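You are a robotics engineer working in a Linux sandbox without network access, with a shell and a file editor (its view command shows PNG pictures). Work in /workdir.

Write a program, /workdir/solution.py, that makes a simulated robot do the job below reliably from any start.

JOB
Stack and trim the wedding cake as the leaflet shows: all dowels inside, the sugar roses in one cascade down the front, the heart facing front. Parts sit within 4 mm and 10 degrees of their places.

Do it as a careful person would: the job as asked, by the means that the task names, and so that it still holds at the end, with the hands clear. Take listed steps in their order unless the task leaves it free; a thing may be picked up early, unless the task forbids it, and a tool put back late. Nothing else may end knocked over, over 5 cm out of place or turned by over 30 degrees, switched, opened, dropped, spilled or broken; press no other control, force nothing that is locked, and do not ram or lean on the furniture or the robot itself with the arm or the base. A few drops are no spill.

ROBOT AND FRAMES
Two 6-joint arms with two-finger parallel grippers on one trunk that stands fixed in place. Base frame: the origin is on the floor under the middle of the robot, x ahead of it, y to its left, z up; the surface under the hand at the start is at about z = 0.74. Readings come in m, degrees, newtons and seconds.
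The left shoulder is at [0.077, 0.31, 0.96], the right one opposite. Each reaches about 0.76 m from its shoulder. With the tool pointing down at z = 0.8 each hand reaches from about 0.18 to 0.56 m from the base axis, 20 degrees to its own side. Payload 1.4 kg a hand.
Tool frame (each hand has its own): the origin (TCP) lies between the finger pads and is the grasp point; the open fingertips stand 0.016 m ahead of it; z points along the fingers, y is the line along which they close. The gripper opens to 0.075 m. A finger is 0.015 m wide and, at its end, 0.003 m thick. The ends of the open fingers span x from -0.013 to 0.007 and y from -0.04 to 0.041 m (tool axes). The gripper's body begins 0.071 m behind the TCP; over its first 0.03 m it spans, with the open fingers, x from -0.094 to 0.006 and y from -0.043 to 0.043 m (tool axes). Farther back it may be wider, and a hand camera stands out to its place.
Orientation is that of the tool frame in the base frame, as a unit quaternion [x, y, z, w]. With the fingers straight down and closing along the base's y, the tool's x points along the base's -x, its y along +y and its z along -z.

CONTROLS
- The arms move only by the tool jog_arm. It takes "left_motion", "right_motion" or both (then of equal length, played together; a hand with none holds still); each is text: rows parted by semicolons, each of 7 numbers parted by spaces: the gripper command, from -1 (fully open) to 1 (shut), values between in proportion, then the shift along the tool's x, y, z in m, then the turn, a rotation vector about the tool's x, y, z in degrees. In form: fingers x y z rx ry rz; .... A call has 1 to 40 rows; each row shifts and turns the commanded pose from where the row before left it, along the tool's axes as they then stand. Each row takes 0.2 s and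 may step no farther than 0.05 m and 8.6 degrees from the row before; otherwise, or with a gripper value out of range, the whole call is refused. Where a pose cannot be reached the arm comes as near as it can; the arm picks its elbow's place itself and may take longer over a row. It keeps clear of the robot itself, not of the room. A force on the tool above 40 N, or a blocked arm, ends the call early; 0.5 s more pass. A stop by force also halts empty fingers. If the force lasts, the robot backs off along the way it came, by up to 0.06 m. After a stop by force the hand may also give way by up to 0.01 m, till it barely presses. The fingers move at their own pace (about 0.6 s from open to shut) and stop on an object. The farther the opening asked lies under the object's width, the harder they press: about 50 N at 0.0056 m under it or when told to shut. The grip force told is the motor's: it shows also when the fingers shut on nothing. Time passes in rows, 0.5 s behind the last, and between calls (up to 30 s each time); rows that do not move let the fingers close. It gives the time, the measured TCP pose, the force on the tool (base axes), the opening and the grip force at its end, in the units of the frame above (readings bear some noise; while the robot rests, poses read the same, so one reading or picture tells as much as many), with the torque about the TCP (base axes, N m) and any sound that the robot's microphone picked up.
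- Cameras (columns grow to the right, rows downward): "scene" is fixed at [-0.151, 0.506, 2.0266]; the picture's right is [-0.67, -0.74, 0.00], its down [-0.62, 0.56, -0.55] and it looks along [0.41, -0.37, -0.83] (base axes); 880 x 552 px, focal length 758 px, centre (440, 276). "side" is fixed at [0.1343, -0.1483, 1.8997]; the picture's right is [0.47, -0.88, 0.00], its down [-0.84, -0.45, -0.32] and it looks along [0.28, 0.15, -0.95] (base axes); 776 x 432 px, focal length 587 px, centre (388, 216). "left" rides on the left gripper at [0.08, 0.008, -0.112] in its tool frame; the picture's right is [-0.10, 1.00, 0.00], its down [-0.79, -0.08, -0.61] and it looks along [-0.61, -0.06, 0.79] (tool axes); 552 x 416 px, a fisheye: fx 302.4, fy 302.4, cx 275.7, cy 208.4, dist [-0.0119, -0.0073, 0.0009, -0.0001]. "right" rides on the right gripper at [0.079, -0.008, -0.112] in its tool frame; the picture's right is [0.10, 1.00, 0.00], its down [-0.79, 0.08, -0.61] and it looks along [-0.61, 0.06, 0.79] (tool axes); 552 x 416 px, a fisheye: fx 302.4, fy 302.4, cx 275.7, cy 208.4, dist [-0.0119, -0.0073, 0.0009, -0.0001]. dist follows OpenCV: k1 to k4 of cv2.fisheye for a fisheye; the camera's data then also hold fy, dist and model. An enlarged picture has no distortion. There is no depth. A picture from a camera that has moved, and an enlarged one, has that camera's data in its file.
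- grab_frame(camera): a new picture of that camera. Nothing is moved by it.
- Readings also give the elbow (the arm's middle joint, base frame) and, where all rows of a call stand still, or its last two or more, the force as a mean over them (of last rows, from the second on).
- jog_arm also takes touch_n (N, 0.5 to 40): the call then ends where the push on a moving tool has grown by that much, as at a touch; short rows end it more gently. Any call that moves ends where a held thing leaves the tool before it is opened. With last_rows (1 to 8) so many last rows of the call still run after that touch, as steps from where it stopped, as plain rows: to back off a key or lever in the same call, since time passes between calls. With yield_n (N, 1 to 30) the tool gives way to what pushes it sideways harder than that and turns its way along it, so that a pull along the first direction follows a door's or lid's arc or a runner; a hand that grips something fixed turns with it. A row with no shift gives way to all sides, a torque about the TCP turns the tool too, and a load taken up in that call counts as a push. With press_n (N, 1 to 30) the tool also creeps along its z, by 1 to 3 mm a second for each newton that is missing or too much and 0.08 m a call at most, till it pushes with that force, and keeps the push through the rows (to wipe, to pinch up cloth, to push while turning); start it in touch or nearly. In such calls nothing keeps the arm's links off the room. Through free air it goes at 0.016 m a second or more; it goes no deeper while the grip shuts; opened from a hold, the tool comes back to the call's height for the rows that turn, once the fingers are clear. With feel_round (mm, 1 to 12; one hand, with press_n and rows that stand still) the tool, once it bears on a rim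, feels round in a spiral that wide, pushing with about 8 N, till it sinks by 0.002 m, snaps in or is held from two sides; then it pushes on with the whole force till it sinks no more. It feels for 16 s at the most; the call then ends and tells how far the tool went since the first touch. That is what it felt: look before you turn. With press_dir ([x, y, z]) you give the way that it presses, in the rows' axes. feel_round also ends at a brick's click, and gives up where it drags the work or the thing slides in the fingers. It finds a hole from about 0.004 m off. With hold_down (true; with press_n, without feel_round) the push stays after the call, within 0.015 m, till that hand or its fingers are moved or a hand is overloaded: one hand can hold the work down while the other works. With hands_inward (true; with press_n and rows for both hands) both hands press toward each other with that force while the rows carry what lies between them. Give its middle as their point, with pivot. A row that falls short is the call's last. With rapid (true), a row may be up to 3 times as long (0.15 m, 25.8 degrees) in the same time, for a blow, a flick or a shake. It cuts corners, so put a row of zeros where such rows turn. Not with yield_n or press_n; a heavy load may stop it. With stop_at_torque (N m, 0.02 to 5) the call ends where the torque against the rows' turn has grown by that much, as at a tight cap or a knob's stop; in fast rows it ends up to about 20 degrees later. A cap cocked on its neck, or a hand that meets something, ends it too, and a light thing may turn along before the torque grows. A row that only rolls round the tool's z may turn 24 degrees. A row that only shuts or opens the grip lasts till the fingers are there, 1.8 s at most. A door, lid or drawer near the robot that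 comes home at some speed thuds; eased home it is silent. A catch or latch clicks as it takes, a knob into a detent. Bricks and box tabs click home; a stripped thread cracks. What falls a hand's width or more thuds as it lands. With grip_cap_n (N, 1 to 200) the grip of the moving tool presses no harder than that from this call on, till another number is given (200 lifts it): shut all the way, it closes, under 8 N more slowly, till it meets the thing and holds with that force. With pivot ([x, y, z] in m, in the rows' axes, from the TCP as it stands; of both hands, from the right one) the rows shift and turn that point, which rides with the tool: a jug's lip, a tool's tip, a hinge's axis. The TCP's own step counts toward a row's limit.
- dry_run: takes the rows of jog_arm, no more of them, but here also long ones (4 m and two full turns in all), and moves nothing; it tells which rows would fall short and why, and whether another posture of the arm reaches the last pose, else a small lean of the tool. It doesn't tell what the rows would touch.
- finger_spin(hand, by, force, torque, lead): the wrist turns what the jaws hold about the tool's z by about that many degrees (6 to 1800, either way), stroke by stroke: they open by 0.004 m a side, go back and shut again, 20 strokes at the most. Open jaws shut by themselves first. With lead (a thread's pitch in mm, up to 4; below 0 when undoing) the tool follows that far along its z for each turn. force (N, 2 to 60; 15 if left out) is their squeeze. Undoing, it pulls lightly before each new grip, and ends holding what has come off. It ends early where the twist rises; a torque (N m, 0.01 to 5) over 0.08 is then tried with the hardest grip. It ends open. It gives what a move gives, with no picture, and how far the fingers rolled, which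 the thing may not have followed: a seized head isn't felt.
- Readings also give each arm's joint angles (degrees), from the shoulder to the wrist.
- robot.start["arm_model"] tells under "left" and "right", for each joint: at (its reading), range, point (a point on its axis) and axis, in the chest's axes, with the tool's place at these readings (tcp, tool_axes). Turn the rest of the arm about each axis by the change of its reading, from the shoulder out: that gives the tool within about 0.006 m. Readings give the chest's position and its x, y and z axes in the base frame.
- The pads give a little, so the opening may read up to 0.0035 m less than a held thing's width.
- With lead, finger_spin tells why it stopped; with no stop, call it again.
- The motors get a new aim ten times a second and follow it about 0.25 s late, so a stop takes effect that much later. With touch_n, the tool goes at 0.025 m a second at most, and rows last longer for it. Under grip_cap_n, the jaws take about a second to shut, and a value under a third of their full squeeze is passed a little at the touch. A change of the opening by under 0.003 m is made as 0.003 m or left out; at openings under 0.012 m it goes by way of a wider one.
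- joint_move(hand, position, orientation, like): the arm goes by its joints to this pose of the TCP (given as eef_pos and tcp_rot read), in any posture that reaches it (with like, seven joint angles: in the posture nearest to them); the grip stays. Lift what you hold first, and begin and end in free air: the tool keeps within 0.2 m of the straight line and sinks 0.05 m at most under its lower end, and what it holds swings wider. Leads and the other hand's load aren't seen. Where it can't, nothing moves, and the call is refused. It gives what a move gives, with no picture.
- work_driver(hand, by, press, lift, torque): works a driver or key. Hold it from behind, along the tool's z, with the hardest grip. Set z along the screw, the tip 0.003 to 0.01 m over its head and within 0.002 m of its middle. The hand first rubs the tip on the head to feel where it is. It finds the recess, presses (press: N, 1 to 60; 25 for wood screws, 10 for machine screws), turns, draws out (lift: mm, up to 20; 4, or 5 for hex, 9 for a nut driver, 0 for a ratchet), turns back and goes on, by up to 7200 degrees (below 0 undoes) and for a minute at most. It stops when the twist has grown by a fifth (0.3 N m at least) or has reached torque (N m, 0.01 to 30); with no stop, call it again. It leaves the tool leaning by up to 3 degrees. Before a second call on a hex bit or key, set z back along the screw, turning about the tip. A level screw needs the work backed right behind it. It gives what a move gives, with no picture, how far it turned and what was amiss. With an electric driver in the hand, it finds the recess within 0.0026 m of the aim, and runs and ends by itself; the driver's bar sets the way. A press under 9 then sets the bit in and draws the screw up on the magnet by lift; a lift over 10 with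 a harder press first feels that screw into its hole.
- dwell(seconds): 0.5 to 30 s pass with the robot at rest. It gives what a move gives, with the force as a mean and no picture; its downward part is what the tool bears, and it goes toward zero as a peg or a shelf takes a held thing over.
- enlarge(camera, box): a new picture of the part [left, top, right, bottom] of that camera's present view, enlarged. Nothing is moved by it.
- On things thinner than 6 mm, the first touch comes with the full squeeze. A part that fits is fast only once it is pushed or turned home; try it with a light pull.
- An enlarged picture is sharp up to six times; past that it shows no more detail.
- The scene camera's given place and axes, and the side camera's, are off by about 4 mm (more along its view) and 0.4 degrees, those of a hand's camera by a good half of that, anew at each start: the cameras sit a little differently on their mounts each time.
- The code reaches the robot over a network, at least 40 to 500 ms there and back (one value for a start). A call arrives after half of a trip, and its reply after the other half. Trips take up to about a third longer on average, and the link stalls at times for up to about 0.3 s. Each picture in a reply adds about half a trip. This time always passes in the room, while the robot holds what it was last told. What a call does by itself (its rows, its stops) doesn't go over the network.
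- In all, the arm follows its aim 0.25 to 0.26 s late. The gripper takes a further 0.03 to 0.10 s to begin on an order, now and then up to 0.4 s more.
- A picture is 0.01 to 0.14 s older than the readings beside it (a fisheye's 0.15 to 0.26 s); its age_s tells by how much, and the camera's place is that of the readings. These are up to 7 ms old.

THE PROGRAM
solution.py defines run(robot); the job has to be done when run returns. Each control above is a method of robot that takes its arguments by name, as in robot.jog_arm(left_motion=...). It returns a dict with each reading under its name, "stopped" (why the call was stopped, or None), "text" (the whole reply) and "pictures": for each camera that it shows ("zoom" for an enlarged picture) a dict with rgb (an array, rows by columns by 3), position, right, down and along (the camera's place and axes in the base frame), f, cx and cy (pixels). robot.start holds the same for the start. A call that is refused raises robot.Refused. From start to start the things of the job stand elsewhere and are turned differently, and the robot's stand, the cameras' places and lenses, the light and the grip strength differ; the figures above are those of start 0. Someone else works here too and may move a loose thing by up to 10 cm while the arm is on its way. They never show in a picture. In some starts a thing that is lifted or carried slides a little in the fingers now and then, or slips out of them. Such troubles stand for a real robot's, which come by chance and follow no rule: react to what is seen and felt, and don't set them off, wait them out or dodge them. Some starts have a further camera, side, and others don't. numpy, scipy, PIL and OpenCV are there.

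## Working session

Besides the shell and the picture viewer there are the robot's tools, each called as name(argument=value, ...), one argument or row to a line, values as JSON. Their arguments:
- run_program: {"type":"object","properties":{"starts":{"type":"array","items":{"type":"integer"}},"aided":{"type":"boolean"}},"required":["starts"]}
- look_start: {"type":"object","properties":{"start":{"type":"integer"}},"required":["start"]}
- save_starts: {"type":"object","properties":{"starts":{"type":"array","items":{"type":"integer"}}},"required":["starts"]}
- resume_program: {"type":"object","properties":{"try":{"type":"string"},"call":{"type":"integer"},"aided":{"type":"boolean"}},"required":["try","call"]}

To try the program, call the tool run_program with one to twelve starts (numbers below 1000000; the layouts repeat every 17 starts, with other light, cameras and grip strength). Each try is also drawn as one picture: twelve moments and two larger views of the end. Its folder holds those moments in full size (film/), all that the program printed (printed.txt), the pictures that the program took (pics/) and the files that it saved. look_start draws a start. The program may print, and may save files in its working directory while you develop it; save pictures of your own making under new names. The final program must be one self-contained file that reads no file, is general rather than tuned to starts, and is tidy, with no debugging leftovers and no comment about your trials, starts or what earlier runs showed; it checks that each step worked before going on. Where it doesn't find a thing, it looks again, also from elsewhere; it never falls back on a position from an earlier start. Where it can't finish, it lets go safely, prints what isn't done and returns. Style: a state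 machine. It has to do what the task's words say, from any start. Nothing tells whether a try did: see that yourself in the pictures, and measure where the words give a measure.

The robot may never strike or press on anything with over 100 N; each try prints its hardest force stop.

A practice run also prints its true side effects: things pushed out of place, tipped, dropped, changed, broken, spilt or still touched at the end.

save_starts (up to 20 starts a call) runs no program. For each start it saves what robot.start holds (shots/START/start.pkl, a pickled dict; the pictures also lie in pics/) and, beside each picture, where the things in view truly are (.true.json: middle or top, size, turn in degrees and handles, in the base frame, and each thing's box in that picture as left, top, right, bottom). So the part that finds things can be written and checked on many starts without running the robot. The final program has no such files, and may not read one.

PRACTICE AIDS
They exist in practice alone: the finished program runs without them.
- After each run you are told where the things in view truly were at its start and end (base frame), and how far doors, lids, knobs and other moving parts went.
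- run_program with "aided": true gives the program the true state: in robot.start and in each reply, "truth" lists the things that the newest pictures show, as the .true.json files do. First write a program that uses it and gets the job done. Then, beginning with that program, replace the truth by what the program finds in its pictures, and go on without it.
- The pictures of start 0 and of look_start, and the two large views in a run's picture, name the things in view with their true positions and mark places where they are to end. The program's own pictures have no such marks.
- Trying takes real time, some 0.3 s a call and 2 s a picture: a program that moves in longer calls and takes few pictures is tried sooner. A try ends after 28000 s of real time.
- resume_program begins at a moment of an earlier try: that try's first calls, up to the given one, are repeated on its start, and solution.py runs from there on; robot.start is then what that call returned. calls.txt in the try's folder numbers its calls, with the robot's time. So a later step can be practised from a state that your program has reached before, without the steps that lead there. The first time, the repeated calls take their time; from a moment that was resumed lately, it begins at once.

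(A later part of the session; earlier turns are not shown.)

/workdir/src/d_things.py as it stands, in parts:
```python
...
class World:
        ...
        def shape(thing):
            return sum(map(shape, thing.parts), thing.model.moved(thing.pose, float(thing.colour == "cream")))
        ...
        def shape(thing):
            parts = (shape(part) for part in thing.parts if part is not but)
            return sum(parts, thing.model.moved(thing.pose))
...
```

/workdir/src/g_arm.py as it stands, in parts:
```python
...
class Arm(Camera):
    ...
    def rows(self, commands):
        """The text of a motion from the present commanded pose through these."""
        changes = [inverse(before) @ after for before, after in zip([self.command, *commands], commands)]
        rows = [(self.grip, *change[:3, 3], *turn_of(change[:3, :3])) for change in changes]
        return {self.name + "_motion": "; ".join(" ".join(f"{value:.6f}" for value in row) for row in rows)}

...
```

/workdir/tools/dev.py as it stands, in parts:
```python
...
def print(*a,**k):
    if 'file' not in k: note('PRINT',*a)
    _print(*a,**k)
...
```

View /workdir/runs/063_start1228/film.png

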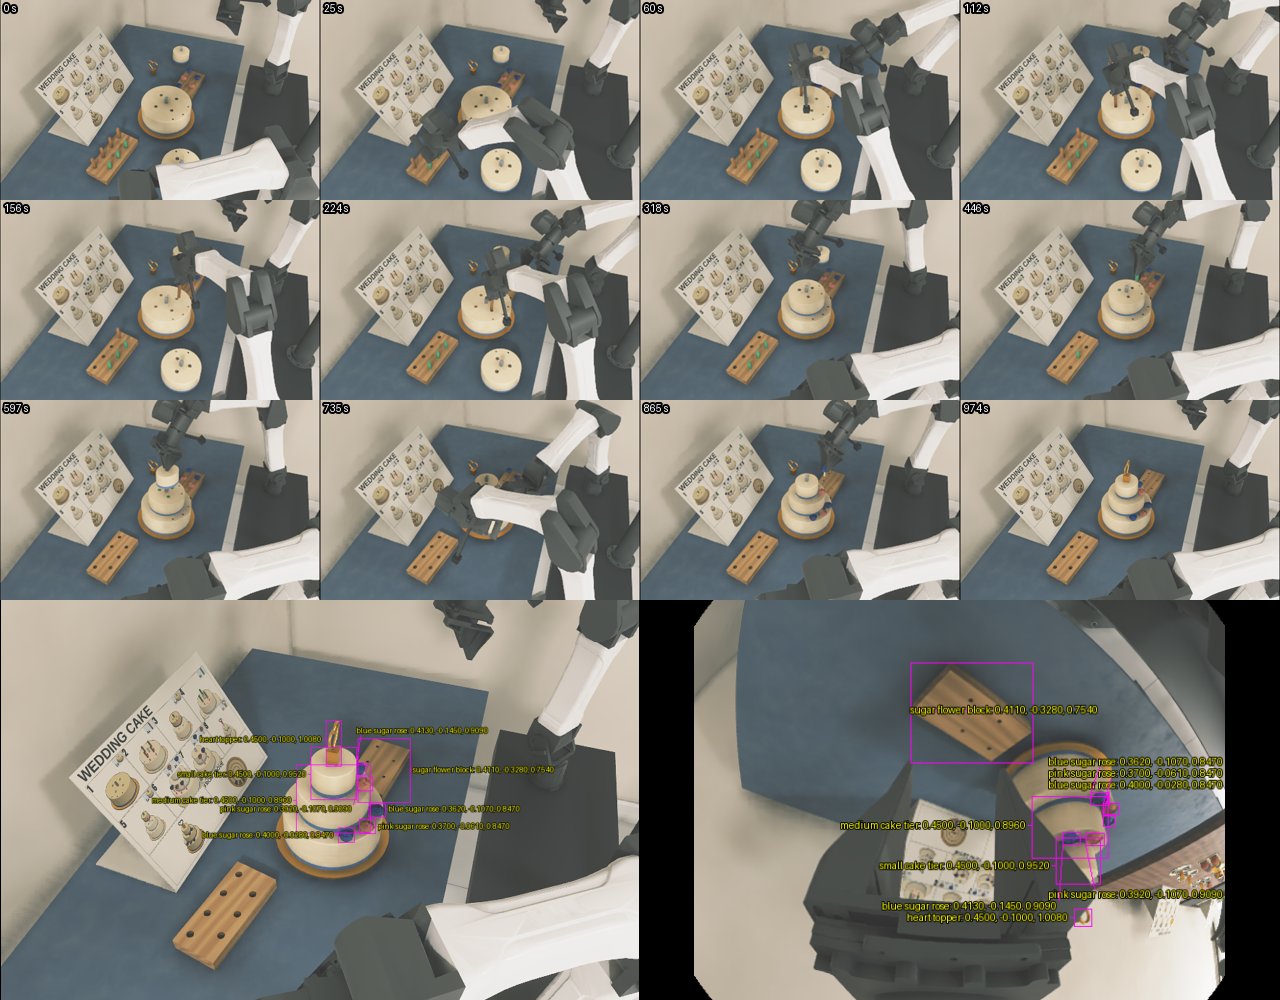

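View /workdir/runs/063_start1243/film.png

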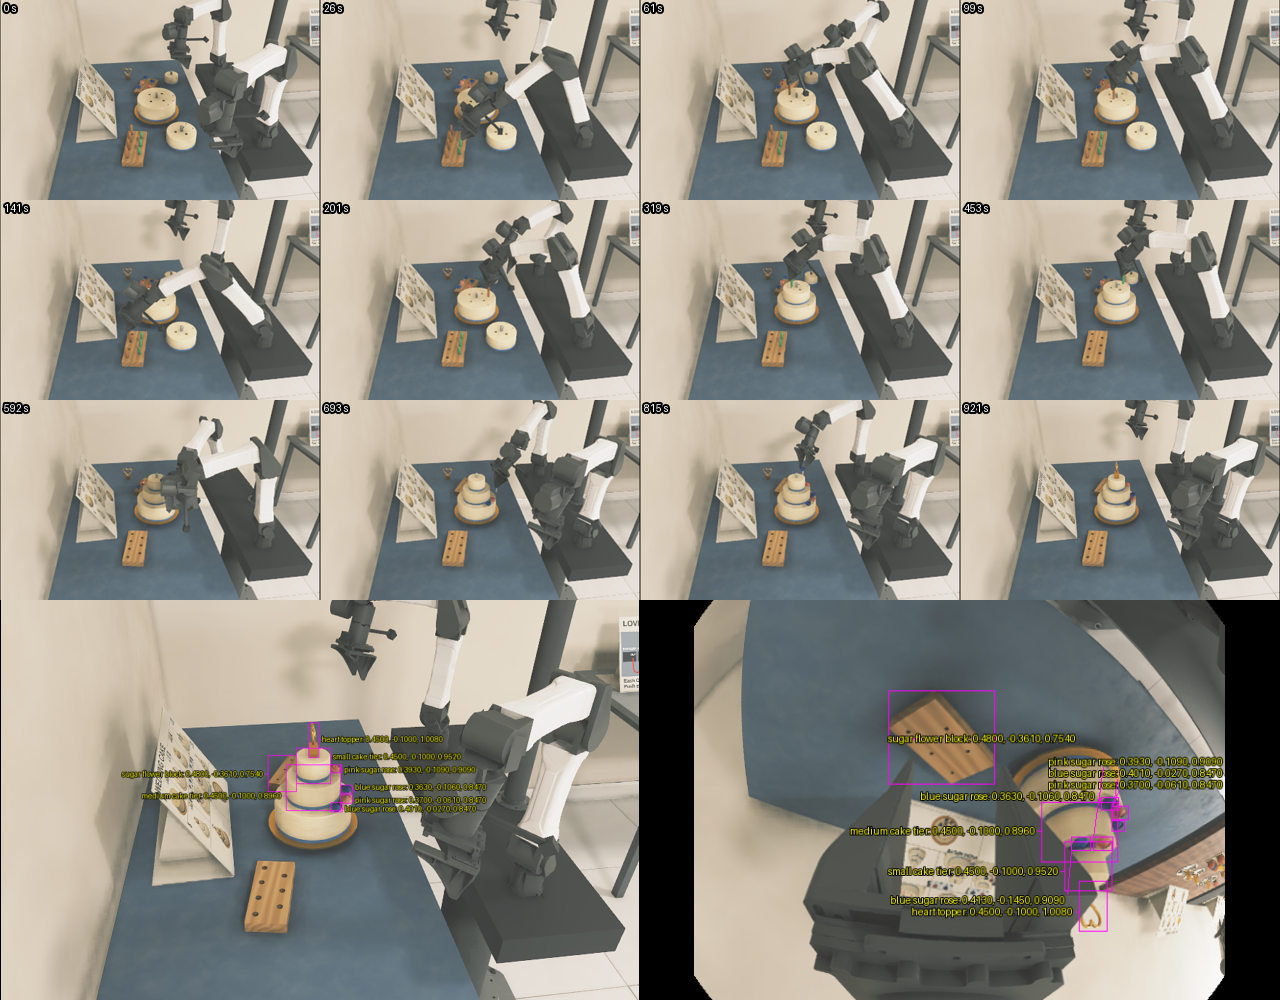

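View /workdir/runs/063_start1244/film.png

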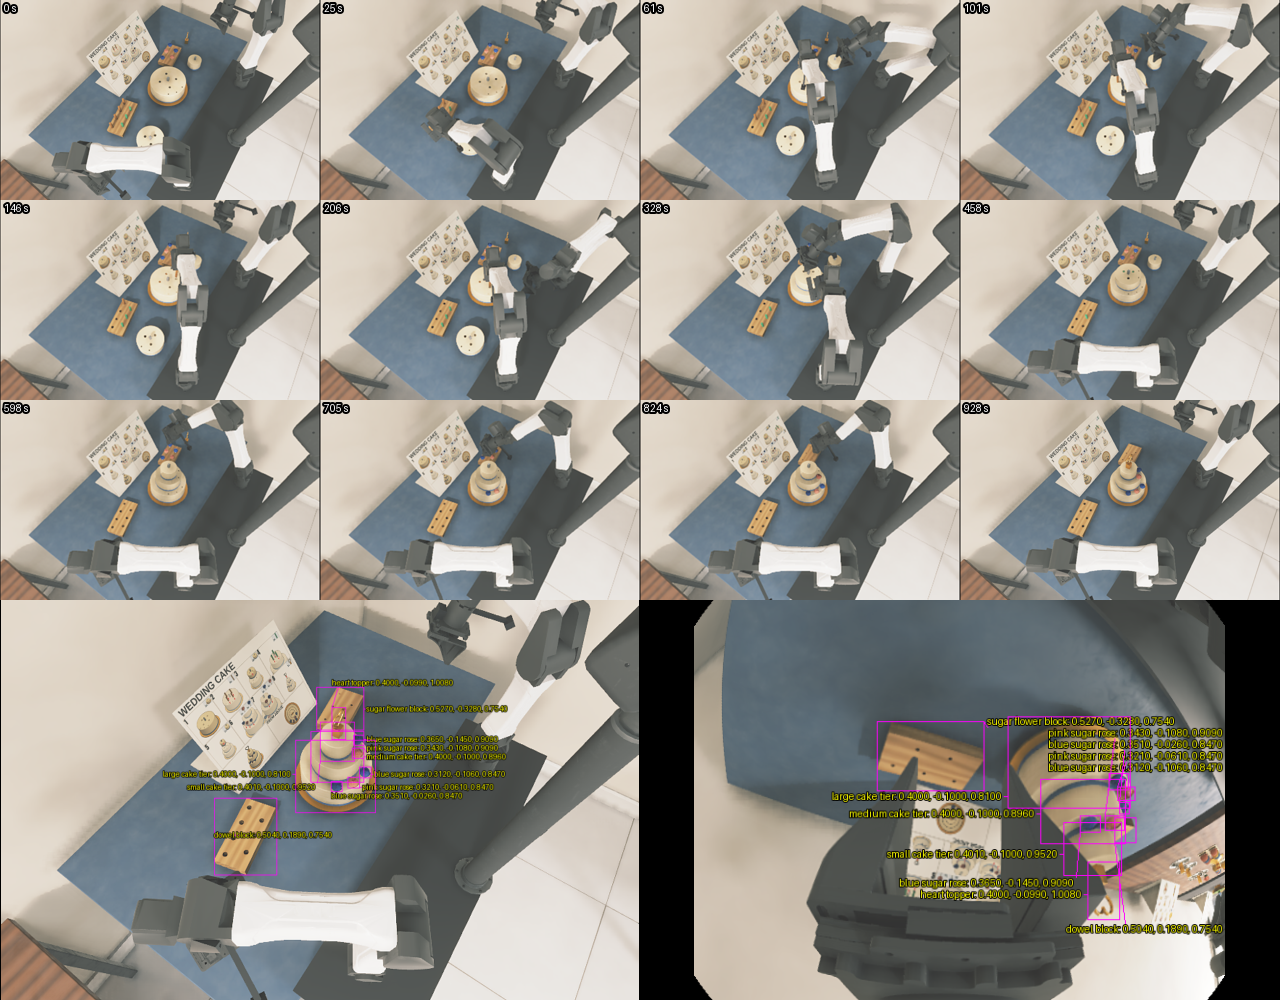

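```bash
cd /workdir && ls runs/063_start1228 && cat runs/063_start1228/printed.txt && wc -l runs/063_start1228/calls.txt && head -5 runs/063_start1228/calls.txt | cut -c1-220; echo; grep -n "is not seen over the cake" solution.py; sed -n 1485,1841p solution.py
```

```text
calls.txt
film
film.png
pics
printed.txt
solution.py
In step 'enter': the short dowel is not seen over the cake.
The cake is finished.
728 runs/063_start1228/calls.txt
1 0.2 s grab_frame
2 0.4 s grab_frame
3 0.7 s grab_frame
4 1.1 s enlarge
5 2.1 s enlarge

1423:            raise Trouble(f"the {part.name} is not seen over the cake")

class Job:
    """A state machine: each state is a method that does one step, checks it and returns the next state."""

    def __init__(self, robot):
        self.robot, self.world = robot, World()
        self.arms = [Arm(robot, "left"), Arm(robot, "right")]
        fixed = [Camera(robot, name) for name in ("scene", "side") if name in robot.start["pictures"]]
        self.watch = Watch(self.world, fixed, self.arms)
        self.todo, self.missing = self.world.leaflet_steps(), []
        self.arm = self.part = self.hold = self.slot = self.grasp = self.spin = self.origin = None
        self.tries, self.unchecked = 0, False

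    def run(self, state):
        while state is not None:
            try:
                state = state()
            except (Trouble, self.robot.Refused) as trouble:
                print(f"In step '{state.__name__}': {trouble}.")
                self.world.setbacks += 1
                over = self.world.setbacks - MOST_SETBACKS
                state = self.recover if over <= 0 else self.give_up if over <= 2 else self.report

    # Moves

    def other(self, arm):
        return self.arms[1 - self.arms.index(arm)]

    def obstacles(self, arm):
        other = self.other(arm)
        return sum((part.placed() for part in other.parts), self.world.obstacles() + other.bulk())

    def move(self, arm, *goals, **options):
        """Returns whether the arm went all the way."""
        joints = joints_of(arm.root, arm.as_read(goals[-1]))
        if np.any((joints < JOINT_LOW - 4) | (joints > JOINT_HIGH + 4)):
            raise Trouble(f"the {arm.name} arm cannot reach so far")
        stopped = arm.go(*goals, **options) or ""
        self.check_grip()
        if "force" in stopped or "block" in stopped:
            raise Trouble(f"the {arm.name} arm has met something")
        return not stopped

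    def check_grip(self):
        """A part that slips out right at its slot may have gone home; elsewhere it has to be found anew."""
        arm, part, slot = self.arm, self.part, self.slot
        if arm is not None and arm.parts and arm.opening < 0.5 * self.hold.width:
            miss = part.foot - slot.mouth if slot.host is not None else np.ones(3)
            if length(miss[:2]) < 0.008 and (miss[2] < 0 or not slot.is_hole):
                self.count_as_set()
            else:
                arm.release(None)
            raise Trouble(f"the {part.name} has slipped out of the fingers")

    def count_as_set(self):
        """From now on the part's front is that of its seat, however it was spun."""
        self.arm.release(self.slot.seat, self.slot.host)
        self.part.reshape(self.part.scales[::-1] if self.spin % 180 else self.part.scales)
        self.unchecked = True

    def travel(self, arm, goal, pace=0.035, lowest=0.0):
        pace = min(pace, 0.02) if arm.load else pace
        for _ in range(3):
            if self.move(arm, *plan_route(arm, goal, self.obstacles(arm), lowest), pace=pace):
                return
        raise Trouble(f"the {arm.name} arm does not get there")

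    def near(self, arm, goal, target):
        self.travel(arm, plan_standoff(arm, goal, self.obstacles(arm), target))

    def hover(self, arm, x, y, z, heading, lean, lowest=0.0):
        """Goes to a pose that is given for the left hand, and mirrored for the right."""
        side = np.sign(arm.root[1])
        goal = hand_pose([x, y * side, z], heading * side, lean)
        if length(goal[:3, 3] - arm.pose[:3, 3]) > 0.02 or abs(heading_and_lean(arm.pose)[0] - heading * side) > 10:
            self.travel(arm, goal, lowest=lowest)

    def rest(self, arm, lowest=0.0):
        self.hover(arm, *REST, lowest)

    def rest_both(self, lowest=0.0):
        """The hand that is less far out makes way first."""
        for arm in sorted(self.arms, key=lambda arm: length((arm.pose[:3, 3] - arm.root)[:2])):
            self.rest(arm, lowest)

    def post(self, watcher):
        """Brings the free hand to where it sees the slot from the side."""
        watcher.open(WIDE_OPEN)
        for goal in plan_posts(self.world, watcher, self.slot, self.arm, self.tool_over(self.slot.depth)):
            route = plan_route(watcher, goal, self.obstacles(watcher))
            if watcher.can_go(*route):
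                self.move(watcher, *route, pace=0.035)
                return
        raise Trouble(f"the {watcher.name} arm has no place to watch from")

    def tool_over(self, height):
        """The tool pose that holds the part so high over its seat."""
        return raised(self.slot.pose @ yawed(self.spin), height) @ inverse(self.part.offset)

    def steer(self, height, **options):
        """Brings the part's foot so high over the slot's mouth; a small turn is not worth the play that it stirs up."""
        goal = self.tool_over(self.slot.depth + height)
        if length(turn_of(goal[:3, :3].T @ self.arm.pose[:3, :3])) < 2.2:
            goal = pose(self.slot.mouth + height * UP - self.part.foot) @ self.arm.pose
        self.move(self.arm, goal, **options)

    def miss(self, rough=False):
        """Looks with both hands how far the part's foot is from the slot's mouth."""
        part, slot = self.part, self.slot
        self.watch.see_together(self.arm, self.other(self.arm), part, slot, rough)
        miss = part.foot - slot.mouth
        return miss

    def squeeze(self, most):
        """Presses a tier's peg harder step by step, till it gives as much as it can without a dent."""
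        arm, width = self.arm, self.hold.width

        def firm():
            return arm.opening < width + (0.0001 if arm.squeeze > 5.2 else -0.0003)

        arm.wait(1)
        for force in np.arange(7.4, most, 0.5):
            arm.close(force)
            if not firm():
                arm.wait(1)
            if firm():
                break
        arm.close(max(force - 0.5, 7.4))    # the fingers stay where they are, but no longer follow as the cake yields

    # States

    def prepare(self):
        """Finds the cameras' places on the hands, and takes a first look before anything moves."""
        for arm in self.arms:
            arm.calibrate()
        self.watch.survey(self.world.unknown(), [*self.watch.fixed, *self.arms])
        return self.survey

    def survey(self):
        """Looks for the things whose place is not known, if need be from several places."""
        world, watch = self.world, self.watch
        self.rest_both(1.02)
        watch.survey(world.unknown(), [*watch.fixed, *self.arms])
        for lookout, arm in itertools.product(LOOKOUTS, self.arms):
            if world.unknown():
                self.hover(arm, *lookout, lowest=1.06)
                watch.survey(world.unknown(), [arm, *watch.fixed])
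                self.rest(arm, 1.06)
        if world.unknown():
            raise Trouble("not found: " + ", ".join(thing.name for thing in world.unknown()))
        if world.leaflet.offset is None:
            watch.place_leaflet()
        return self.choose

    def choose(self):
        """Picks the part, the arm and the grasp for the leaflet's next step."""
        if not self.todo:
            return self.finish
        world, slot = self.world, self.todo[0]
        plan = best_move(world, self.arms, world.spare(slot.kind), slot)
        if plan.cost > 3 and "dowel" not in slot.kind:
            alike = [later for later in self.todo[1:] if (later.kind, later.host) == (slot.kind, slot.host)]
            stops = [alike] if slot.is_hole else free_spots(world, plan.part)
            plan = plan_detour(world, self.arms, plan.part, slot, stops, min(plan.cost - 1.5, 20)) or plan
        if np.isinf(plan.cost):
            if not plan.part.base.is_reference:
                plan.part.base.put(None)
            raise Trouble(f"no arm can bring the {slot}")
        self.arm, self.part, self.hold, self.slot, self.grasp, self.spin = plan[1:]
        return self.approach

    def approach(self):
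        """Brings the hand near the part, and looks whether it is still where it was."""
        arm, part = self.arm, self.part
        self.rest(self.other(arm))
        expected = part.pose
        self.near(arm, raised(part.pose @ self.grasp, part.height - part.rise - self.hold.height + 0.045), part.foot)
        self.watch.locate(arm, part.base)
        change = inverse(expected) @ part.pose
        moved = length(change[:3, 3]) > 0.025 or length(turn_of(change[:3, :3])) > 12
        if not moved and part.name == self.slot.kind:
            return self.grip
        self.tries += 1
        if self.tries % 4 == 0:
            raise Trouble(f"the {part.name} is seen elsewhere each time")
        return self.choose

    def grip(self):
        """Brings the fingers around the part under the eye of their camera, closes them and lifts."""
        arm, part = self.arm, self.part
        goal = part.pose @ self.grasp
        arm.open(self.hold.opening)
        self.travel(arm, raised(goal, 0.025), 0.02)
        self.watch.register(arm, part.base)
        for tries, height in enumerate((0.007, 0, 0, 0, 0, 0, 0, 0, 0)):
            self.move(arm, raised(goal, height), pace=0.01)
            self.watch.register(arm, part.base)
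            miss = (inverse(goal) @ arm.pose)[:3, 3]
            if np.all(abs(miss) < np.array([0.002, 0.0013, 0.002]) + 0.0002 * tries):
                break
        else:
            raise Trouble(f"the fingers do not get around the {part.name}")
        arm.close(self.hold.force)
        on_table = part.carrier is None
        if part.soft:
            self.squeeze(13 if on_table else 8.5)    # a tier gives only once it is clear of the peg below
        if arm.opening < 0.7 * self.hold.width:
            raise Trouble(f"the fingers have missed the {part.name}")
        self.origin = Slot(part.name, None, part.pose) if on_table else next(free_spots(self.world, part))[0]
        offset = inverse(arm.pose) @ part.pose
        offset[1, 3] -= (offset @ self.grasp)[1, 3]
        arm.hold(part, offset)
        self.move(arm, raised(arm.pose, 0.012 if self.slot.host is None else 0.03), pace=0.01, free=False)
        if part.soft and not on_table:
            self.squeeze(13)
            arm.hold(part, offset)
        return self.set_down if self.slot.host is None else self.carry

    def set_down(self):
        """Stands the part on the table, turned so that it can be taken up better."""
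        arm = self.arm
        if length(self.slot.pose[:3, 3] - self.part.place) > 0.03:
            self.travel(arm, self.tool_over(0.02))
        else:
            turn = heading_and_lean(self.tool_over(0))[0] - heading_and_lean(arm.pose)[0]
            vias = [nudged(self.part.pose, [0, 0, 0, 0, 0, share * turn]) for share in (1 / 3, 2 / 3)]
            self.move(arm, *(vias @ inverse(self.part.offset)), self.tool_over(0.012))
        self.move(arm, self.tool_over(0.001), pace=0.005, free=False)
        return self.release

    def carry(self):
        """Brings the part over its slot, and the other hand to where it sees that from the side."""
        arm, watcher, slot = self.arm, self.other(self.arm), self.slot
        self.rest(watcher)
        self.near(arm, self.tool_over(slot.depth + 0.025), slot.mouth)
        self.watch.locate(arm, self.world.large)
        self.post(watcher)
        self.watch.locate(watcher, self.world.large)
        self.miss(rough=True)
        self.travel(arm, self.tool_over(slot.depth + 0.012), 0.015)
        self.miss(rough=True)
        self.tries = 0
        return self.align

    def align(self):
        """Steers till the part's foot is seen just over the mouth."""
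        for tries in range(12):
            self.steer(0.004, pace=0.006)
            miss = self.miss()
            if length(miss[:2]) < (0.0008 if self.slot.is_hole else 0.001) + 0.0001 * tries and miss[2] < 0.007:
                return self.enter
        raise Trouble(f"the {self.part.name} does not come to rest over its place")

    def enter(self):
        """Lowers the part a little way, and looks whether it goes in."""
        part, way_in = self.part, min(0.008, self.slot.depth - self.slot.let_go)
        self.steer(-way_in, pace=0.004, free=False)
        miss = self.miss()
        if part.soft and miss[2] < -0.001 and tilt_of(part.pose) > 2.5:    # it might jam when it is let go
            self.steer(miss[2] - 0.001, pace=0.004, free=False)
            miss = self.miss()
        if part.soft and miss[2] < 0.0001 * (self.tries - 10) and length(miss[:2]) < 0.002 and tilt_of(part.pose) < 3:
            return self.release
        if not part.soft and miss[2] < -0.5 * way_in and length(miss[:2]) < 0.0025:
            return self.seat
        self.tries += 1
        if self.tries > 4:
            raise Trouble(f"the {part.name} does not go in")
        self.steer(0.008, pace=0.006, free=False)
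        self.miss()
        return self.align

    def seat(self):
        """Lowers the part till the hole or the peg guides it for good."""
        slot = self.slot
        self.steer(slot.let_go - slot.depth, pace=0.005, free=False)
        if self.part.foot[2] > slot.mouth[2] - 0.65 * (slot.depth - slot.let_go):
            raise Trouble(f"the {self.part.name} sticks")
        return self.release

    def release(self):
        """Opens the fingers, on a tier gently so that it slides down its peg, and draws the hand back."""
        arm, part, slot = self.arm, self.part, self.slot
        if part.soft:
            arm.open(arm.opening + 0.0005)
        arm.open(max(self.hold.width + 0.009, 0.03) if slot.is_hole else self.hold.opening)
        self.count_as_set()
        self.move(arm, plan_retreat(arm, self.obstacles(arm)), pace=0.015)
        return self.check

    def check(self):
        """Looks whether the part rests on its seat. If it stands too high, askew or turned, it is set anew."""
        arm, part, slot = self.arm, self.part, self.slot
        self.tries, self.unchecked = 0, False
        if slot.host is None:
            self.watch.locate(arm, part)
            return self.choose
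        seen = self.watch.off_seat([self.other(arm), arm, *self.watch.fixed], part, slot)
        self.rest(self.other(arm))
        if seen is None:
            self.rest(arm)
            seen = self.watch.off_seat([*self.watch.fixed, *self.arms], part, slot)
        if seen is None and part.footprint is not None:
            part.put(None)
            raise Trouble(f"the {part.name} is not on its place")
        if seen is not None and (seen[2, 3] > 0.003 or length(turn_of(seen[:3, :3])) > 5):
            part.put(slot.seat @ seen, slot.host)
            raise Trouble(f"the {part.name} does not sit right")
        if slot is self.todo[0]:
            self.missing += [slot] if seen is None else []
            self.todo.pop(0)
            part.done, self.world.setbacks = True, 0
        return self.choose

    def recover(self):
        """Goes on with a part that is still held, now and then by a new grip; else clears the hand and looks anew."""
        arm, part, slot = self.arm, self.part, self.slot
        if arm is not None and arm.parts:
            height = 0.012 if slot.host is None else np.clip(slot.mouth[2] + 0.02 - part.foot[2], 0.005, 0.05)
            arm.go(raised(arm.pose, height), pace=0.01, free=False)
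            if slot.host is not None and part.footprint is not None and self.world.setbacks % 3 == 0:
                self.rest(self.other(arm))
                self.slot, self.spin = self.origin, 0
            elif slot.host is not None:
                self.spin = plan_spin(self.world, arm, part, self.hold, slot, self.spin)
            return self.set_down if self.slot.host is None else self.carry
        if arm is not None and gaps(arm, self.obstacles(arm), arm.pose, arm.balls()) < 0.03:
            arm.open(max(arm.opening, self.hold.opening))
            arm.go(plan_retreat(arm, self.obstacles(arm)), pace=0.015)
        if arm is not None:
            arm.open(WIDE_OPEN)
        return self.check if self.unchecked else self.survey

    def give_up(self):
        """Lowers a part that is still held onto the table, near where it came from."""
        arm = self.arm
        if arm is not None and arm.parts:
            self.slot = self.origin
            self.spin = plan_spin(self.world, arm, self.part, self.hold, self.slot, 0)
            arm.go(raised(arm.pose, 0.04), pace=0.01, free=False)
            self.rest(self.other(arm))
            self.set_down()
            self.release()
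        return self.finish

    def finish(self):
        self.rest_both()
        return self.report

    def report(self):
        left = ", ".join(map(str, self.missing + self.todo))
        print(f"Not done: {left}." if left else "The cake is finished.")


def run(robot):
    job = Job(robot)
    job.run(job.prepare)
```

```bash
cd /workdir && sed -n 1400,1450p solution.py; awk '$2>290 && $2<590 {printf "%s:%s:%s ", $1,$2,substr($4,1,4)}' runs/063_start1228/calls.txt | fold -w 200; echo; ls runs/063_start1228/pics | wc -l; ls runs/063_start1228/pics | grep png | tr '\n' ' ' | fold -w 200 | head -60
```

```text
        clear, cake = self.screened(view, tier), self.world.cake_around(tier).moved(inverse(tier.pose))
        placed = fit(clear, cake, tier.pose, (0.004,) * 3 + (1.0, 1.0, 0.1), 0.006)[0]
        placed = placed @ yawed(turn_by_holes(clear, tier, placed, np.arange(-10, 10.1, 0.25)))
        arm.correct(tier.pose @ inverse(placed))
        return view.moved(tier.pose @ inverse(placed))

    def see_together(self, holder, watcher, part, slot, rough):
        """Corrects the poses of both arms, and the part's place in the fingers, by how both see it over the cake."""
        at = (part.foot + slot.mouth) / 2 + 0.25 * part.height * UP
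        radius = max(0.7 * part.height, 0.05, 1.7 * part.radius) + 0.6 * length(part.foot - slot.mouth) + 0.015 * rough
        views = [holder.look() if part.soft else holder.look(at, radius), watcher.look(at, radius)]
        if rough and slot.is_hole:
            views = [self.orbit(arm, view, slot.host) for arm, view in zip((holder, watcher), views)]
        views = [view.behind([arm.gripper() for arm in self.arms], 0.001) for view in views]
        pair = ViewPair(views, holder.pose, part, self.world.cake_around(slot.host), slot.host.place, rough)
        match = pair.match(part.offset)
        if match.qualities[3] < 0.7:    # the watcher sees best whether the part has slid or swung between the pads
            swings = np.outer([0, -6, 6, -12, 12, -20, 20, -30, 30], [0, 1, 0])
            match = pair.rematch(match, views[1], part.offset, swings, (0.008, 0.0005, 0.008, 1, 5, 1))
        if match.qualities[2] < 0.7:    # the holder sees best whether it leans toward a finger
            leans = np.outer([0, -6, 6, -12, 12], [0, 0, 1])
            match = pair.rematch(match, views[0], match.offset, leans, (0.0005, 0.002, 0.0005, 4, 1, 4))
        if np.any(match.qualities < ([0.35, 0.35, 0.1, 0.1] if rough else [0.35, 0.35, 0.3, 0.6 * part.sure])):
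            raise Trouble(f"the {part.name} is not seen over the cake")
        holder.correct(match.holder)
        watcher.correct(match.watcher)
        part.put(match.offset, holder).reshape(part.scales * match.scales)

    def off_seat(self, cameras, part, slot):
        """The pose of a part that was let go, relative to its seat; None if none of the cameras sees it there.

        A dowel that is all the way in does not show.
        """
        cake = self.world.large
        for camera in cameras:
            view = camera.look(slot.mouth, max(0.06, 1.7 * part.radius))
            placed = refind(self.screened(view, cake), cake, (0.002, 0.3, 0.004), (0.008, 1.0))[0]
            view, trials = view.moved(cake.pose @ inverse(placed)).behind([arm.gripper() for arm in self.arms]), []
            for height, turn in itertools.product(np.arange(0, slot.depth + 0.004, 0.004), range(0, part.period, 90)):
                guess = slot.pose @ upright(height * UP, turn)
                model = part.model + slot.host.model.moved(inverse(guess) @ slot.host.pose, 0)
                placed, quality = fit(view, model, guess, (0.0005, 0.0005, 0.002, 0.5, 0.5, 2), 0.003)
                trials.append((placed, quality - 0.1 * bool(turn), turn))
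            placed, quality, turn = best_of(*trials)
            height = placed[2, 3] - slot.pose[2, 3]
            if quality > (0.85 if height > 0.003 or turn else 0.5) * part.sure:
                if part.soft:
                    self.measure_dents(view, part, placed)
                return upright(height * UP, turn)
            if "dowel" in part.name:
                return np.eye(4)
219:290.9:jog_ 220:291.1:grab 221:291.3:enla 222:293.2:jog_ 223:293.3:grab 224:293.6:enla 225:295.2:jog_ 226:295.4:grab 227:295.6:enla 228:297.4:jog_ 229:297.6:grab 230:297.8:enla 231:299.5:jog_ 232:2
99.6:grab 233:299.9:enla 234:301.5:jog_ 235:301.6:grab 236:301.9:enla 237:303.9:jog_ 238:304.1:grab 239:304.3:enla 240:306.8:jog_ 241:306.9:grab 242:307.4:enla 243:309.0:jog_ 244:310.0:jog_ 245:312.8:
jog_ 246:313.0:enla 247:318.1:jog_ 248:323.5:jog_ 249:327.7:jog_ 250:327.8:grab 251:330.7:jog_ 252:333.9:jog_ 253:334.0:grab 254:335.8:jog_ 255:335.9:grab 256:337.5:jog_ 257:337.6:grab 258:339.6:jog_ 
259:341.7:jog_ 260:346.6:jog_ 261:346.7:grab 262:348.2:jog_ 263:348.6:dry_ 264:351.6:jog_ 265:351.8:grab 266:352.2:enla 267:352.4:enla 268:355.1:jog_ 269:355.2:enla 270:355.7:enla 271:358.1:jog_ 272:3
58.2:enla 273:358.5:enla 274:360.1:jog_ 275:360.3:enla 276:360.5:enla 277:362.2:jog_ 278:362.4:enla 279:362.6:enla 280:364.8:jog_ 281:365.0:enla 282:365.2:enla 283:367.1:jog_ 284:367.3:enla 285:367.5:
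enla 286:370.0:jog_ 287:370.2:enla 288:370.4:enla 289:372.1:jog_ 290:372.2:enla 291:372.5:enla 292:374.6:jog_ 293:374.7:enla 294:375.0:enla 295:377.6:jog_ 296:380.8:jog_ 297:383.0:jog_ 298:383.1:grab 
299:384.2:jog_ 300:384.6:dry_ 301:387.4:jog_ 302:387.6:grab 303:388.0:enla 304:388.2:enla 305:391.0:jog_ 306:391.2:enla 307:391.4:enla 308:393.6:jog_ 309:393.8:enla 310:394.0:enla 311:395.7:jog_ 312:3
95.8:enla 313:396.1:enla 314:397.8:jog_ 315:397.9:enla 316:398.2:enla 317:400.3:jog_ 318:400.4:enla 319:400.7:enla 320:403.2:jog_ 321:404.2:jog_ 322:406.9:jog_ 323:407.1:enla 324:410.3:jog_ 325:416.2:
jog_ 326:423.3:jog_ 327:423.4:grab 328:426.9:jog_ 329:429.2:jog_ 330:429.4:grab 331:431.3:jog_ 332:431.5:grab 333:433.1:jog_ 334:433.2:grab 335:434.8:jog_ 336:434.9:grab 337:437.1:jog_ 338:439.2:jog_ 
339:444.2:jog_ 340:444.4:grab 341:445.7:jog_ 342:446.0:dry_ 343:450.7:jog_ 344:450.9:grab 345:451.2:enla 346:451.5:enla 347:454.1:jog_ 348:454.3:enla 349:454.5:enla 350:456.7:jog_ 351:456.9:enla 352:4
57.2:enla 353:458.9:jog_ 354:459.0:enla 355:459.2:enla 356:461.3:jog_ 357:461.5:enla 358:461.8:enla 359:464.2:jog_ 360:465.2:jog_ 361:467.9:jog_ 362:468.1:enla 363:473.1:jog_ 364:477.3:jog_ 365:481.8:
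jog_ 366:482.0:grab 367:485.1:jog_ 368:487.5:jog_ 369:487.6:grab 370:489.4:jog_ 371:489.6:grab 372:491.1:jog_ 373:491.4:grab 374:493.4:jog_ 375:495.5:jog_ 376:500.4:jog_ 377:500.5:grab 378:502.1:jog_ 
379:502.4:dry_ 380:505.9:jog_ 381:506.0:grab 382:506.4:enla 383:506.7:enla 384:509.3:jog_ 385:509.5:enla 386:509.7:enla 387:511.7:jog_ 388:511.9:enla 389:512.1:enla 390:513.8:jog_ 391:514.0:enla 392:5
14.3:enla 393:516.4:jog_ 394:516.5:enla 395:516.7:enla 396:519.8:jog_ 397:520.0:enla 398:520.2:enla 399:522.0:jog_ 400:522.2:enla 401:522.4:enla 402:524.2:jog_ 403:524.4:enla 404:524.6:enla 405:526.5:
jog_ 406:526.7:enla 407:526.9:enla 408:528.8:jog_ 409:529.0:enla 410:529.2:enla 411:531.1:jog_ 412:531.2:enla 413:531.5:enla 414:533.7:jog_ 415:533.9:enla 416:534.1:enla 417:536.0:jog_ 418:536.1:enla 
419:536.4:enla 420:538.3:jog_ 421:538.5:enla 422:538.7:enla 423:540.6:jog_ 424:540.8:enla 425:541.0:enla 426:543.3:jog_ 427:543.5:enla 428:543.7:enla 429:546.2:jog_ 430:547.3:jog_ 431:550.0:jog_ 432:5
50.2:enla 433:554.0:jog_ 434:558.9:jog_ 435:562.5:jog_ 436:562.7:grab 437:563.1:enla 438:566.0:jog_ 439:568.4:jog_ 440:568.5:grab 441:570.5:jog_ 442:570.7:grab 443:572.2:jog_ 444:572.4:grab 445:574.6:
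jog_ 446:576.2:dwel 447:577.1:jog_ 448:578.7:dwel 449:579.6:jog_ 450:581.2:dwel 451:582.1:jog_ 452:583.8:dwel 453:585.1:jog_ 454:586.0:jog_ 455:588.0:jog_ 
736
000_left.png 000_right.png 000_scene.png 000_side.png 001_left.png 002_right.png 003_scene.png 004_zoom.png 005_zoom.png 006_zoom.png 007_zoom.png 008_zoom.png 010_zoom.png 011_side.png 012_zoom.png 0
17_scene.png 020_left.png 023_left.png 026_left.png 028_left.png 033_left.png 038_right.png 039_zoom.png 041_zoom.png 044_zoom.png 045_zoom.png 047_zoom.png 048_zoom.png 050_zoom.png 051_zoom.png 054_
zoom.png 055_zoom.png 060_zoom.png 064_left.png 067_left.png 070_left.png 072_left.png 078_left.png 083_right.png 084_zoom.png 085_zoom.png 087_zoom.png 088_zoom.png 091_zoom.png 092_zoom.png 094_zoom
.png 095_zoom.png 097_zoom.png 098_zoom.png 101_zoom.png 102_zoom.png 104_zoom.png 105_zoom.png 107_zoom.png 108_zoom.png 111_zoom.png 112_zoom.png 114_zoom.png 115_zoom.png 120_zoom.png 124_left.png 
128_left.png 130_left.png 132_left.png 134_left.png 139_left.png 144_right.png 145_zoom.png 146_zoom.png 148_zoom.png 149_zoom.png 152_zoom.png 153_zoom.png 155_zoom.png 156_zoom.png 161_zoom.png 164_
left.png 168_left.png 170_left.png 172_left.png 177_left.png 181_right.png 182_zoom.png 183_zoom.png 185_zoom.png 186_zoom.png 188_zoom.png 189_zoom.png 192_zoom.png 193_zoom.png 195_zoom.png 196_zoom
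.png 198_zoom.png 199_zoom.png 201_zoom.png 202_zoom.png 204_zoom.png 205_zoom.png 207_zoom.png 208_zoom.png 211_zoom.png 212_zoom.png 214_zoom.png 215_zoom.png 219_zoom.png 224_right.png 228_right.pn
g 230_right.png 232_right.png 246_right.png 250_left.png 251_right.png 252_zoom.png 254_right.png 255_zoom.png 257_right.png 258_zoom.png 260_right.png 261_zoom.png 264_right.png 265_zoom.png 267_righ
t.png 268_zoom.png 270_right.png 271_zoom.png 273_right.png 274_zoom.png 276_right.png 277_zoom.png 281_zoom.png 286_left.png 289_left.png 292_left.png 294_left.png 298_left.png 302_right.png 303_zoom
.png 304_zoom.png 307_zoom.png 308_zoom.png 310_zoom.png 311_zoom.png 313_zoom.png 314_zoom.png 316_zoom.png 317_zoom.png 319_zoom.png 320_zoom.png 322_zoom.png 323_zoom.png 325_zoom.png 326_zoom.png 
328_zoom.png 329_zoom.png 332_zoom.png 333_zoom.png 337_left.png 341_right.png 342_zoom.png 343_zoom.png 345_zoom.png 346_zoom.png 348_zoom.png 349_zoom.png 352_zoom.png 353_zoom.png 355_zoom.png 356_
zoom.png 358_zoom.png 359_zoom.png 363_zoom.png 368_right.png 371_right.png 373_right.png 375_right.png 377_right.png 381_right.png 386_left.png 387_zoom.png 388_zoom.png 390_zoom.png 391_zoom.png 393
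_zoom.png 394_zoom.png 396_zoom.png 397_zoom.png 399_zoom.png 400_zoom.png 404_zoom.png 409_left.png 412_left.png 414_left.png 416_left.png 421_left.png 425_right.png 426_zoom.png 427_zoom.png 429_zoo
m.png 430_zoom.png 432_zoom.png 433_zoom.png 435_zoom.png 436_zoom.png 438_zoom.png 439_zoom.png 441_zoom.png 442_zoom.png 444_zoom.png 445_zoom.png 447_zoom.png 448_zoom.png 450_zoom.png 451_zoom.png
 454_zoom.png 455_zoom.png 457_zoom.png 458_zoom.png 460_zoom.png 461_zoom.png 463_zoom.png 464_zoom.png 466_zoom.png 467_zoom.png 469_zoom.png 470_zoom.png 472_zoom.png 473_zoom.png 477_zoom.png 482_
right.png 483_zoom.png 486_right.png 488_right.png 490_right.png 505_right.png 509_left.png 510_right.png 511_zoom.png 513_right.png 514_zoom.png 516_right.png 517_zoom.png 519_right.png 520_zoom.png 
522_right.png 523_zoom.png 525_right.png 526_zoom.png 528_right.png 529_zoom.png 531_right.png 532_zoom.png 534_right.png 535_zoom.png 537_right.png 538_zoom.png 540_right.png 541_zoom.png 546_zoom.pn
g 549_right.png 552_right.png 554_right.png 556_right.png 560_right.png 565_left.png 566_zoom.png 567_zoom.png 569_zoom.png 570_zoom.png 572_zoom.png 573_zoom.png 575_zoom.png 576_zoom.png 578_zoom.pn
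g 579_zoom.png 581_zoom.png 582_zoom.png 586_zoom.png 589_right.png 593_right.png 595_right.png 597_right.png 601_right.png 605_left.png 606_zoom.png 607_zoom.png 609_zoom.png 610_zoom.png 612_zoom.pn
g 613_zoom.png 615_zoom.png 616_zoom.png 618_zoom.png 619_zoom.png 621_zoom.png 622_zoom.png 627_zoom.png 630_right.png 633_right.png 635_right.png 637_right.png 641_right.png 645_left.png 646_zoom.pn
g 647_zoom.png 650_zoom.png 651_zoom.png 653_zoom.png 654_zoom.png 656_zoom.png 657_zoom.png 659_zoom.png 660_zoom.png 662_zoom.png 663_zoom.png 667_zoom.png 670_right.png 673_right.png 675_right.png 
677_right.png 681_right.png 686_left.png 687_zoom.png 688_zoom.png 690_zoom.png 691_zoom.png 693_zoom.png 694_zoom.png 696_zoom.png 697_zoom.png 701_zoom.png 704_right.png 707_right.png 709_right.png 
711_right.png 716_right.png 720_left.png 721_zoom.png 722_zoom.png 724_zoom.png 725_zoom.png 727_zoom.png 728_zoom.png 730_zoom.png 731_zoom.png 733_zoom.png 734_zoom.png 736_zoom.png 737_zoom.png 741
_zoom.png 745_right.png 748_right.png 750_right.png 752_right.png 756_right.png 760_left.png 761_zoom.png 762_zoom.png 764_zoom.png 765_zoom.png 767_zoom.png 768_zoom.png 770_zoom.png 771_zoom.png 773
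_zoom.png 774_zoom.png 776_zoom.png 777_zoom.png 781_zoom.png 
```

```bash
cd /workdir && python - <<'E'
import cv2, numpy as np
def sheet(run, names, out, cols=6, size=215):
    tiles=[]
    for n in names:
        im=cv2.imread(f'runs/{run}/pics/{n}.png')
        h,w=im.shape[:2]; s=size/max(h,w)
        im=cv2.resize(im,(int(w*s),int(h*s)),interpolation=cv2.INTER_AREA)
        t=np.zeros((size,size,3),np.uint8); t[:im.shape[0],:im.shape[1]]=im
        cv2.putText(t,n,(3,14),0,0.5,(0,0,255),1); tiles.append(t)
    while len(tiles)%cols: tiles.append(np.zeros((size,size,3),np.uint8))
    cv2.imwrite(out,np.vstack([np.hstack(tiles[i:i+cols]) for i in range(0,len(tiles),cols)]))
z=lambda *a:[f'{i:03d}_zoom' for i in a]
sheet('063_start1228', z(323,326,329,333,346,349,322,325,328,332,345,348,353,356,359,363,352,355)[:12]+z(353,356,359,363)+['337_left','341_right'], 'chk_1228.png')
E
```

```text
(no output)
```

View /workdir/chk_1228.png

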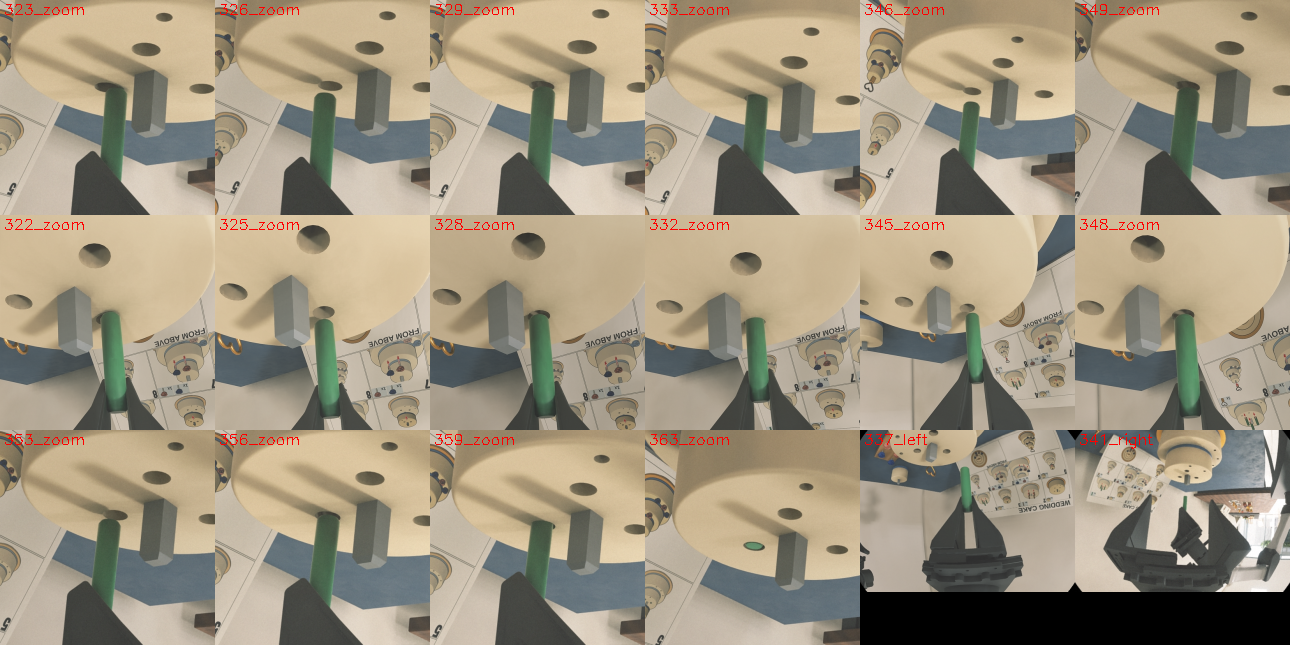

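```bash
cd /workdir && python - <<'E'
import cv2, numpy as np, os, re
def checks(run):
    nums=sorted((int(n[:3]) if n[3]=='_' else int(n.split('_')[0]), n[:-4]) for n in os.listdir(f'runs/{run}/pics') if n.endswith('.png'))
    out=[]
    for (a,na),(b,nb),(c,nc) in zip(nums,nums[1:],nums[2:]):
        if 'zoom' in nb and 'zoom' in na and b-a>=4 and c-b>=2 and b>20: out.append(nb)
    return out
size=160; rows=[]
for run in ['063_start1243','063_start1244','062_start1214','062_start1219']:
    names=checks(run); print(run,names)
    tiles=[]
    for n in names[:8]:
        im=cv2.imread(f'runs/{run}/pics/{n}.png'); h,w=im.shape[:2]; s=size/max(h,w)
        im=cv2.resize(im,(int(w*s),int(h*s)),interpolation=cv2.INTER_AREA)
        t=np.zeros((size,size,3),np.uint8); t[:im.shape[0],:im.shape[1]]=im
        cv2.putText(t,run[-4:]+' '+n[:3],(3,14),0,0.5,(0,0,255),1); tiles.append(t)
    rows.append(np.hstack(tiles))
cv2.imwrite('chk_dowels.png',np.vstack(rows))
E
```

```text
063_start1243 ['068_zoom', '115_zoom', '160_zoom', '202_zoom', '259_zoom', '302_zoom', '362_zoom', '400_zoom', '448_zoom', '504_zoom', '551_zoom', '591_zoom', '659_zoom', '702_zoom']
063_start1244 ['063_zoom', '112_zoom', '156_zoom', '212_zoom', '281_zoom', '320_zoom', '359_zoom', '401_zoom', '462_zoom', '510_zoom', '547_zoom', '586_zoom', '638_zoom', '675_zoom']
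062_start1214 ['061_zoom', '104_zoom', '146_zoom', '212_zoom', '302_zoom', '359_zoom', '394_zoom', '429_zoom', '483_zoom', '521_zoom', '566_zoom', '623_zoom', '657_zoom', '694_zoom']
062_start1219 ['059_zoom', '103_zoom', '154_zoom', '214_zoom', '313_zoom', '351_zoom', '386_zoom', '426_zoom', '473_zoom', '511_zoom', '552_zoom', '593_zoom', '627_zoom', '676_zoom']
```

View /workdir/chk_dowels.png

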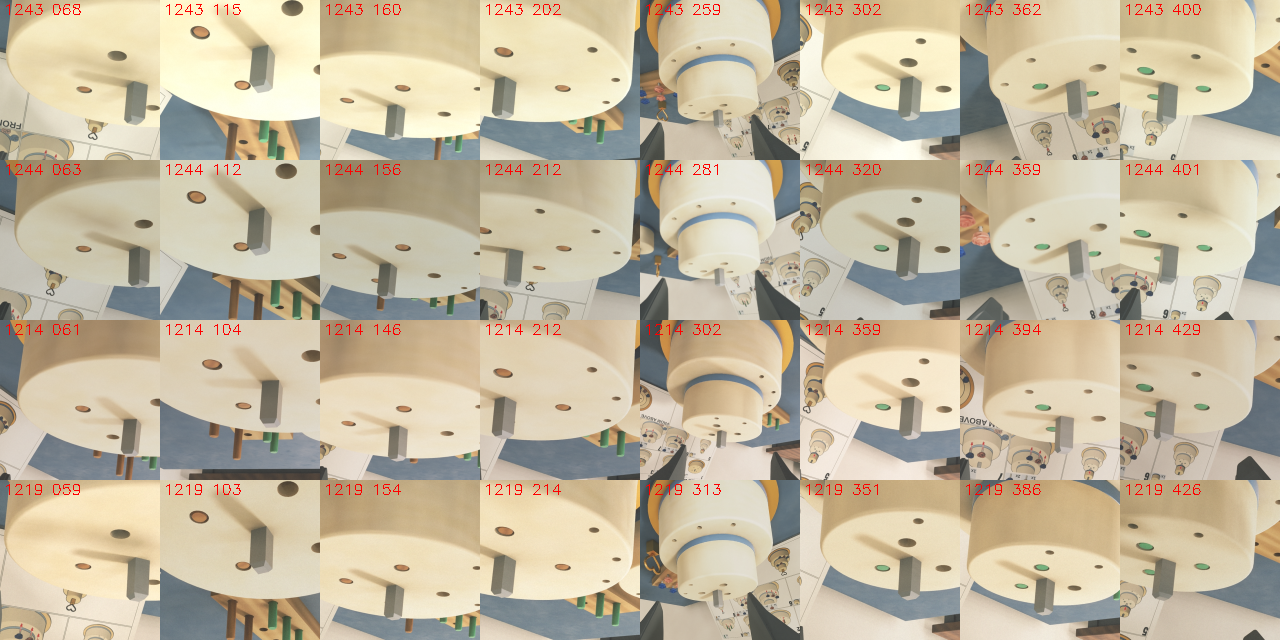

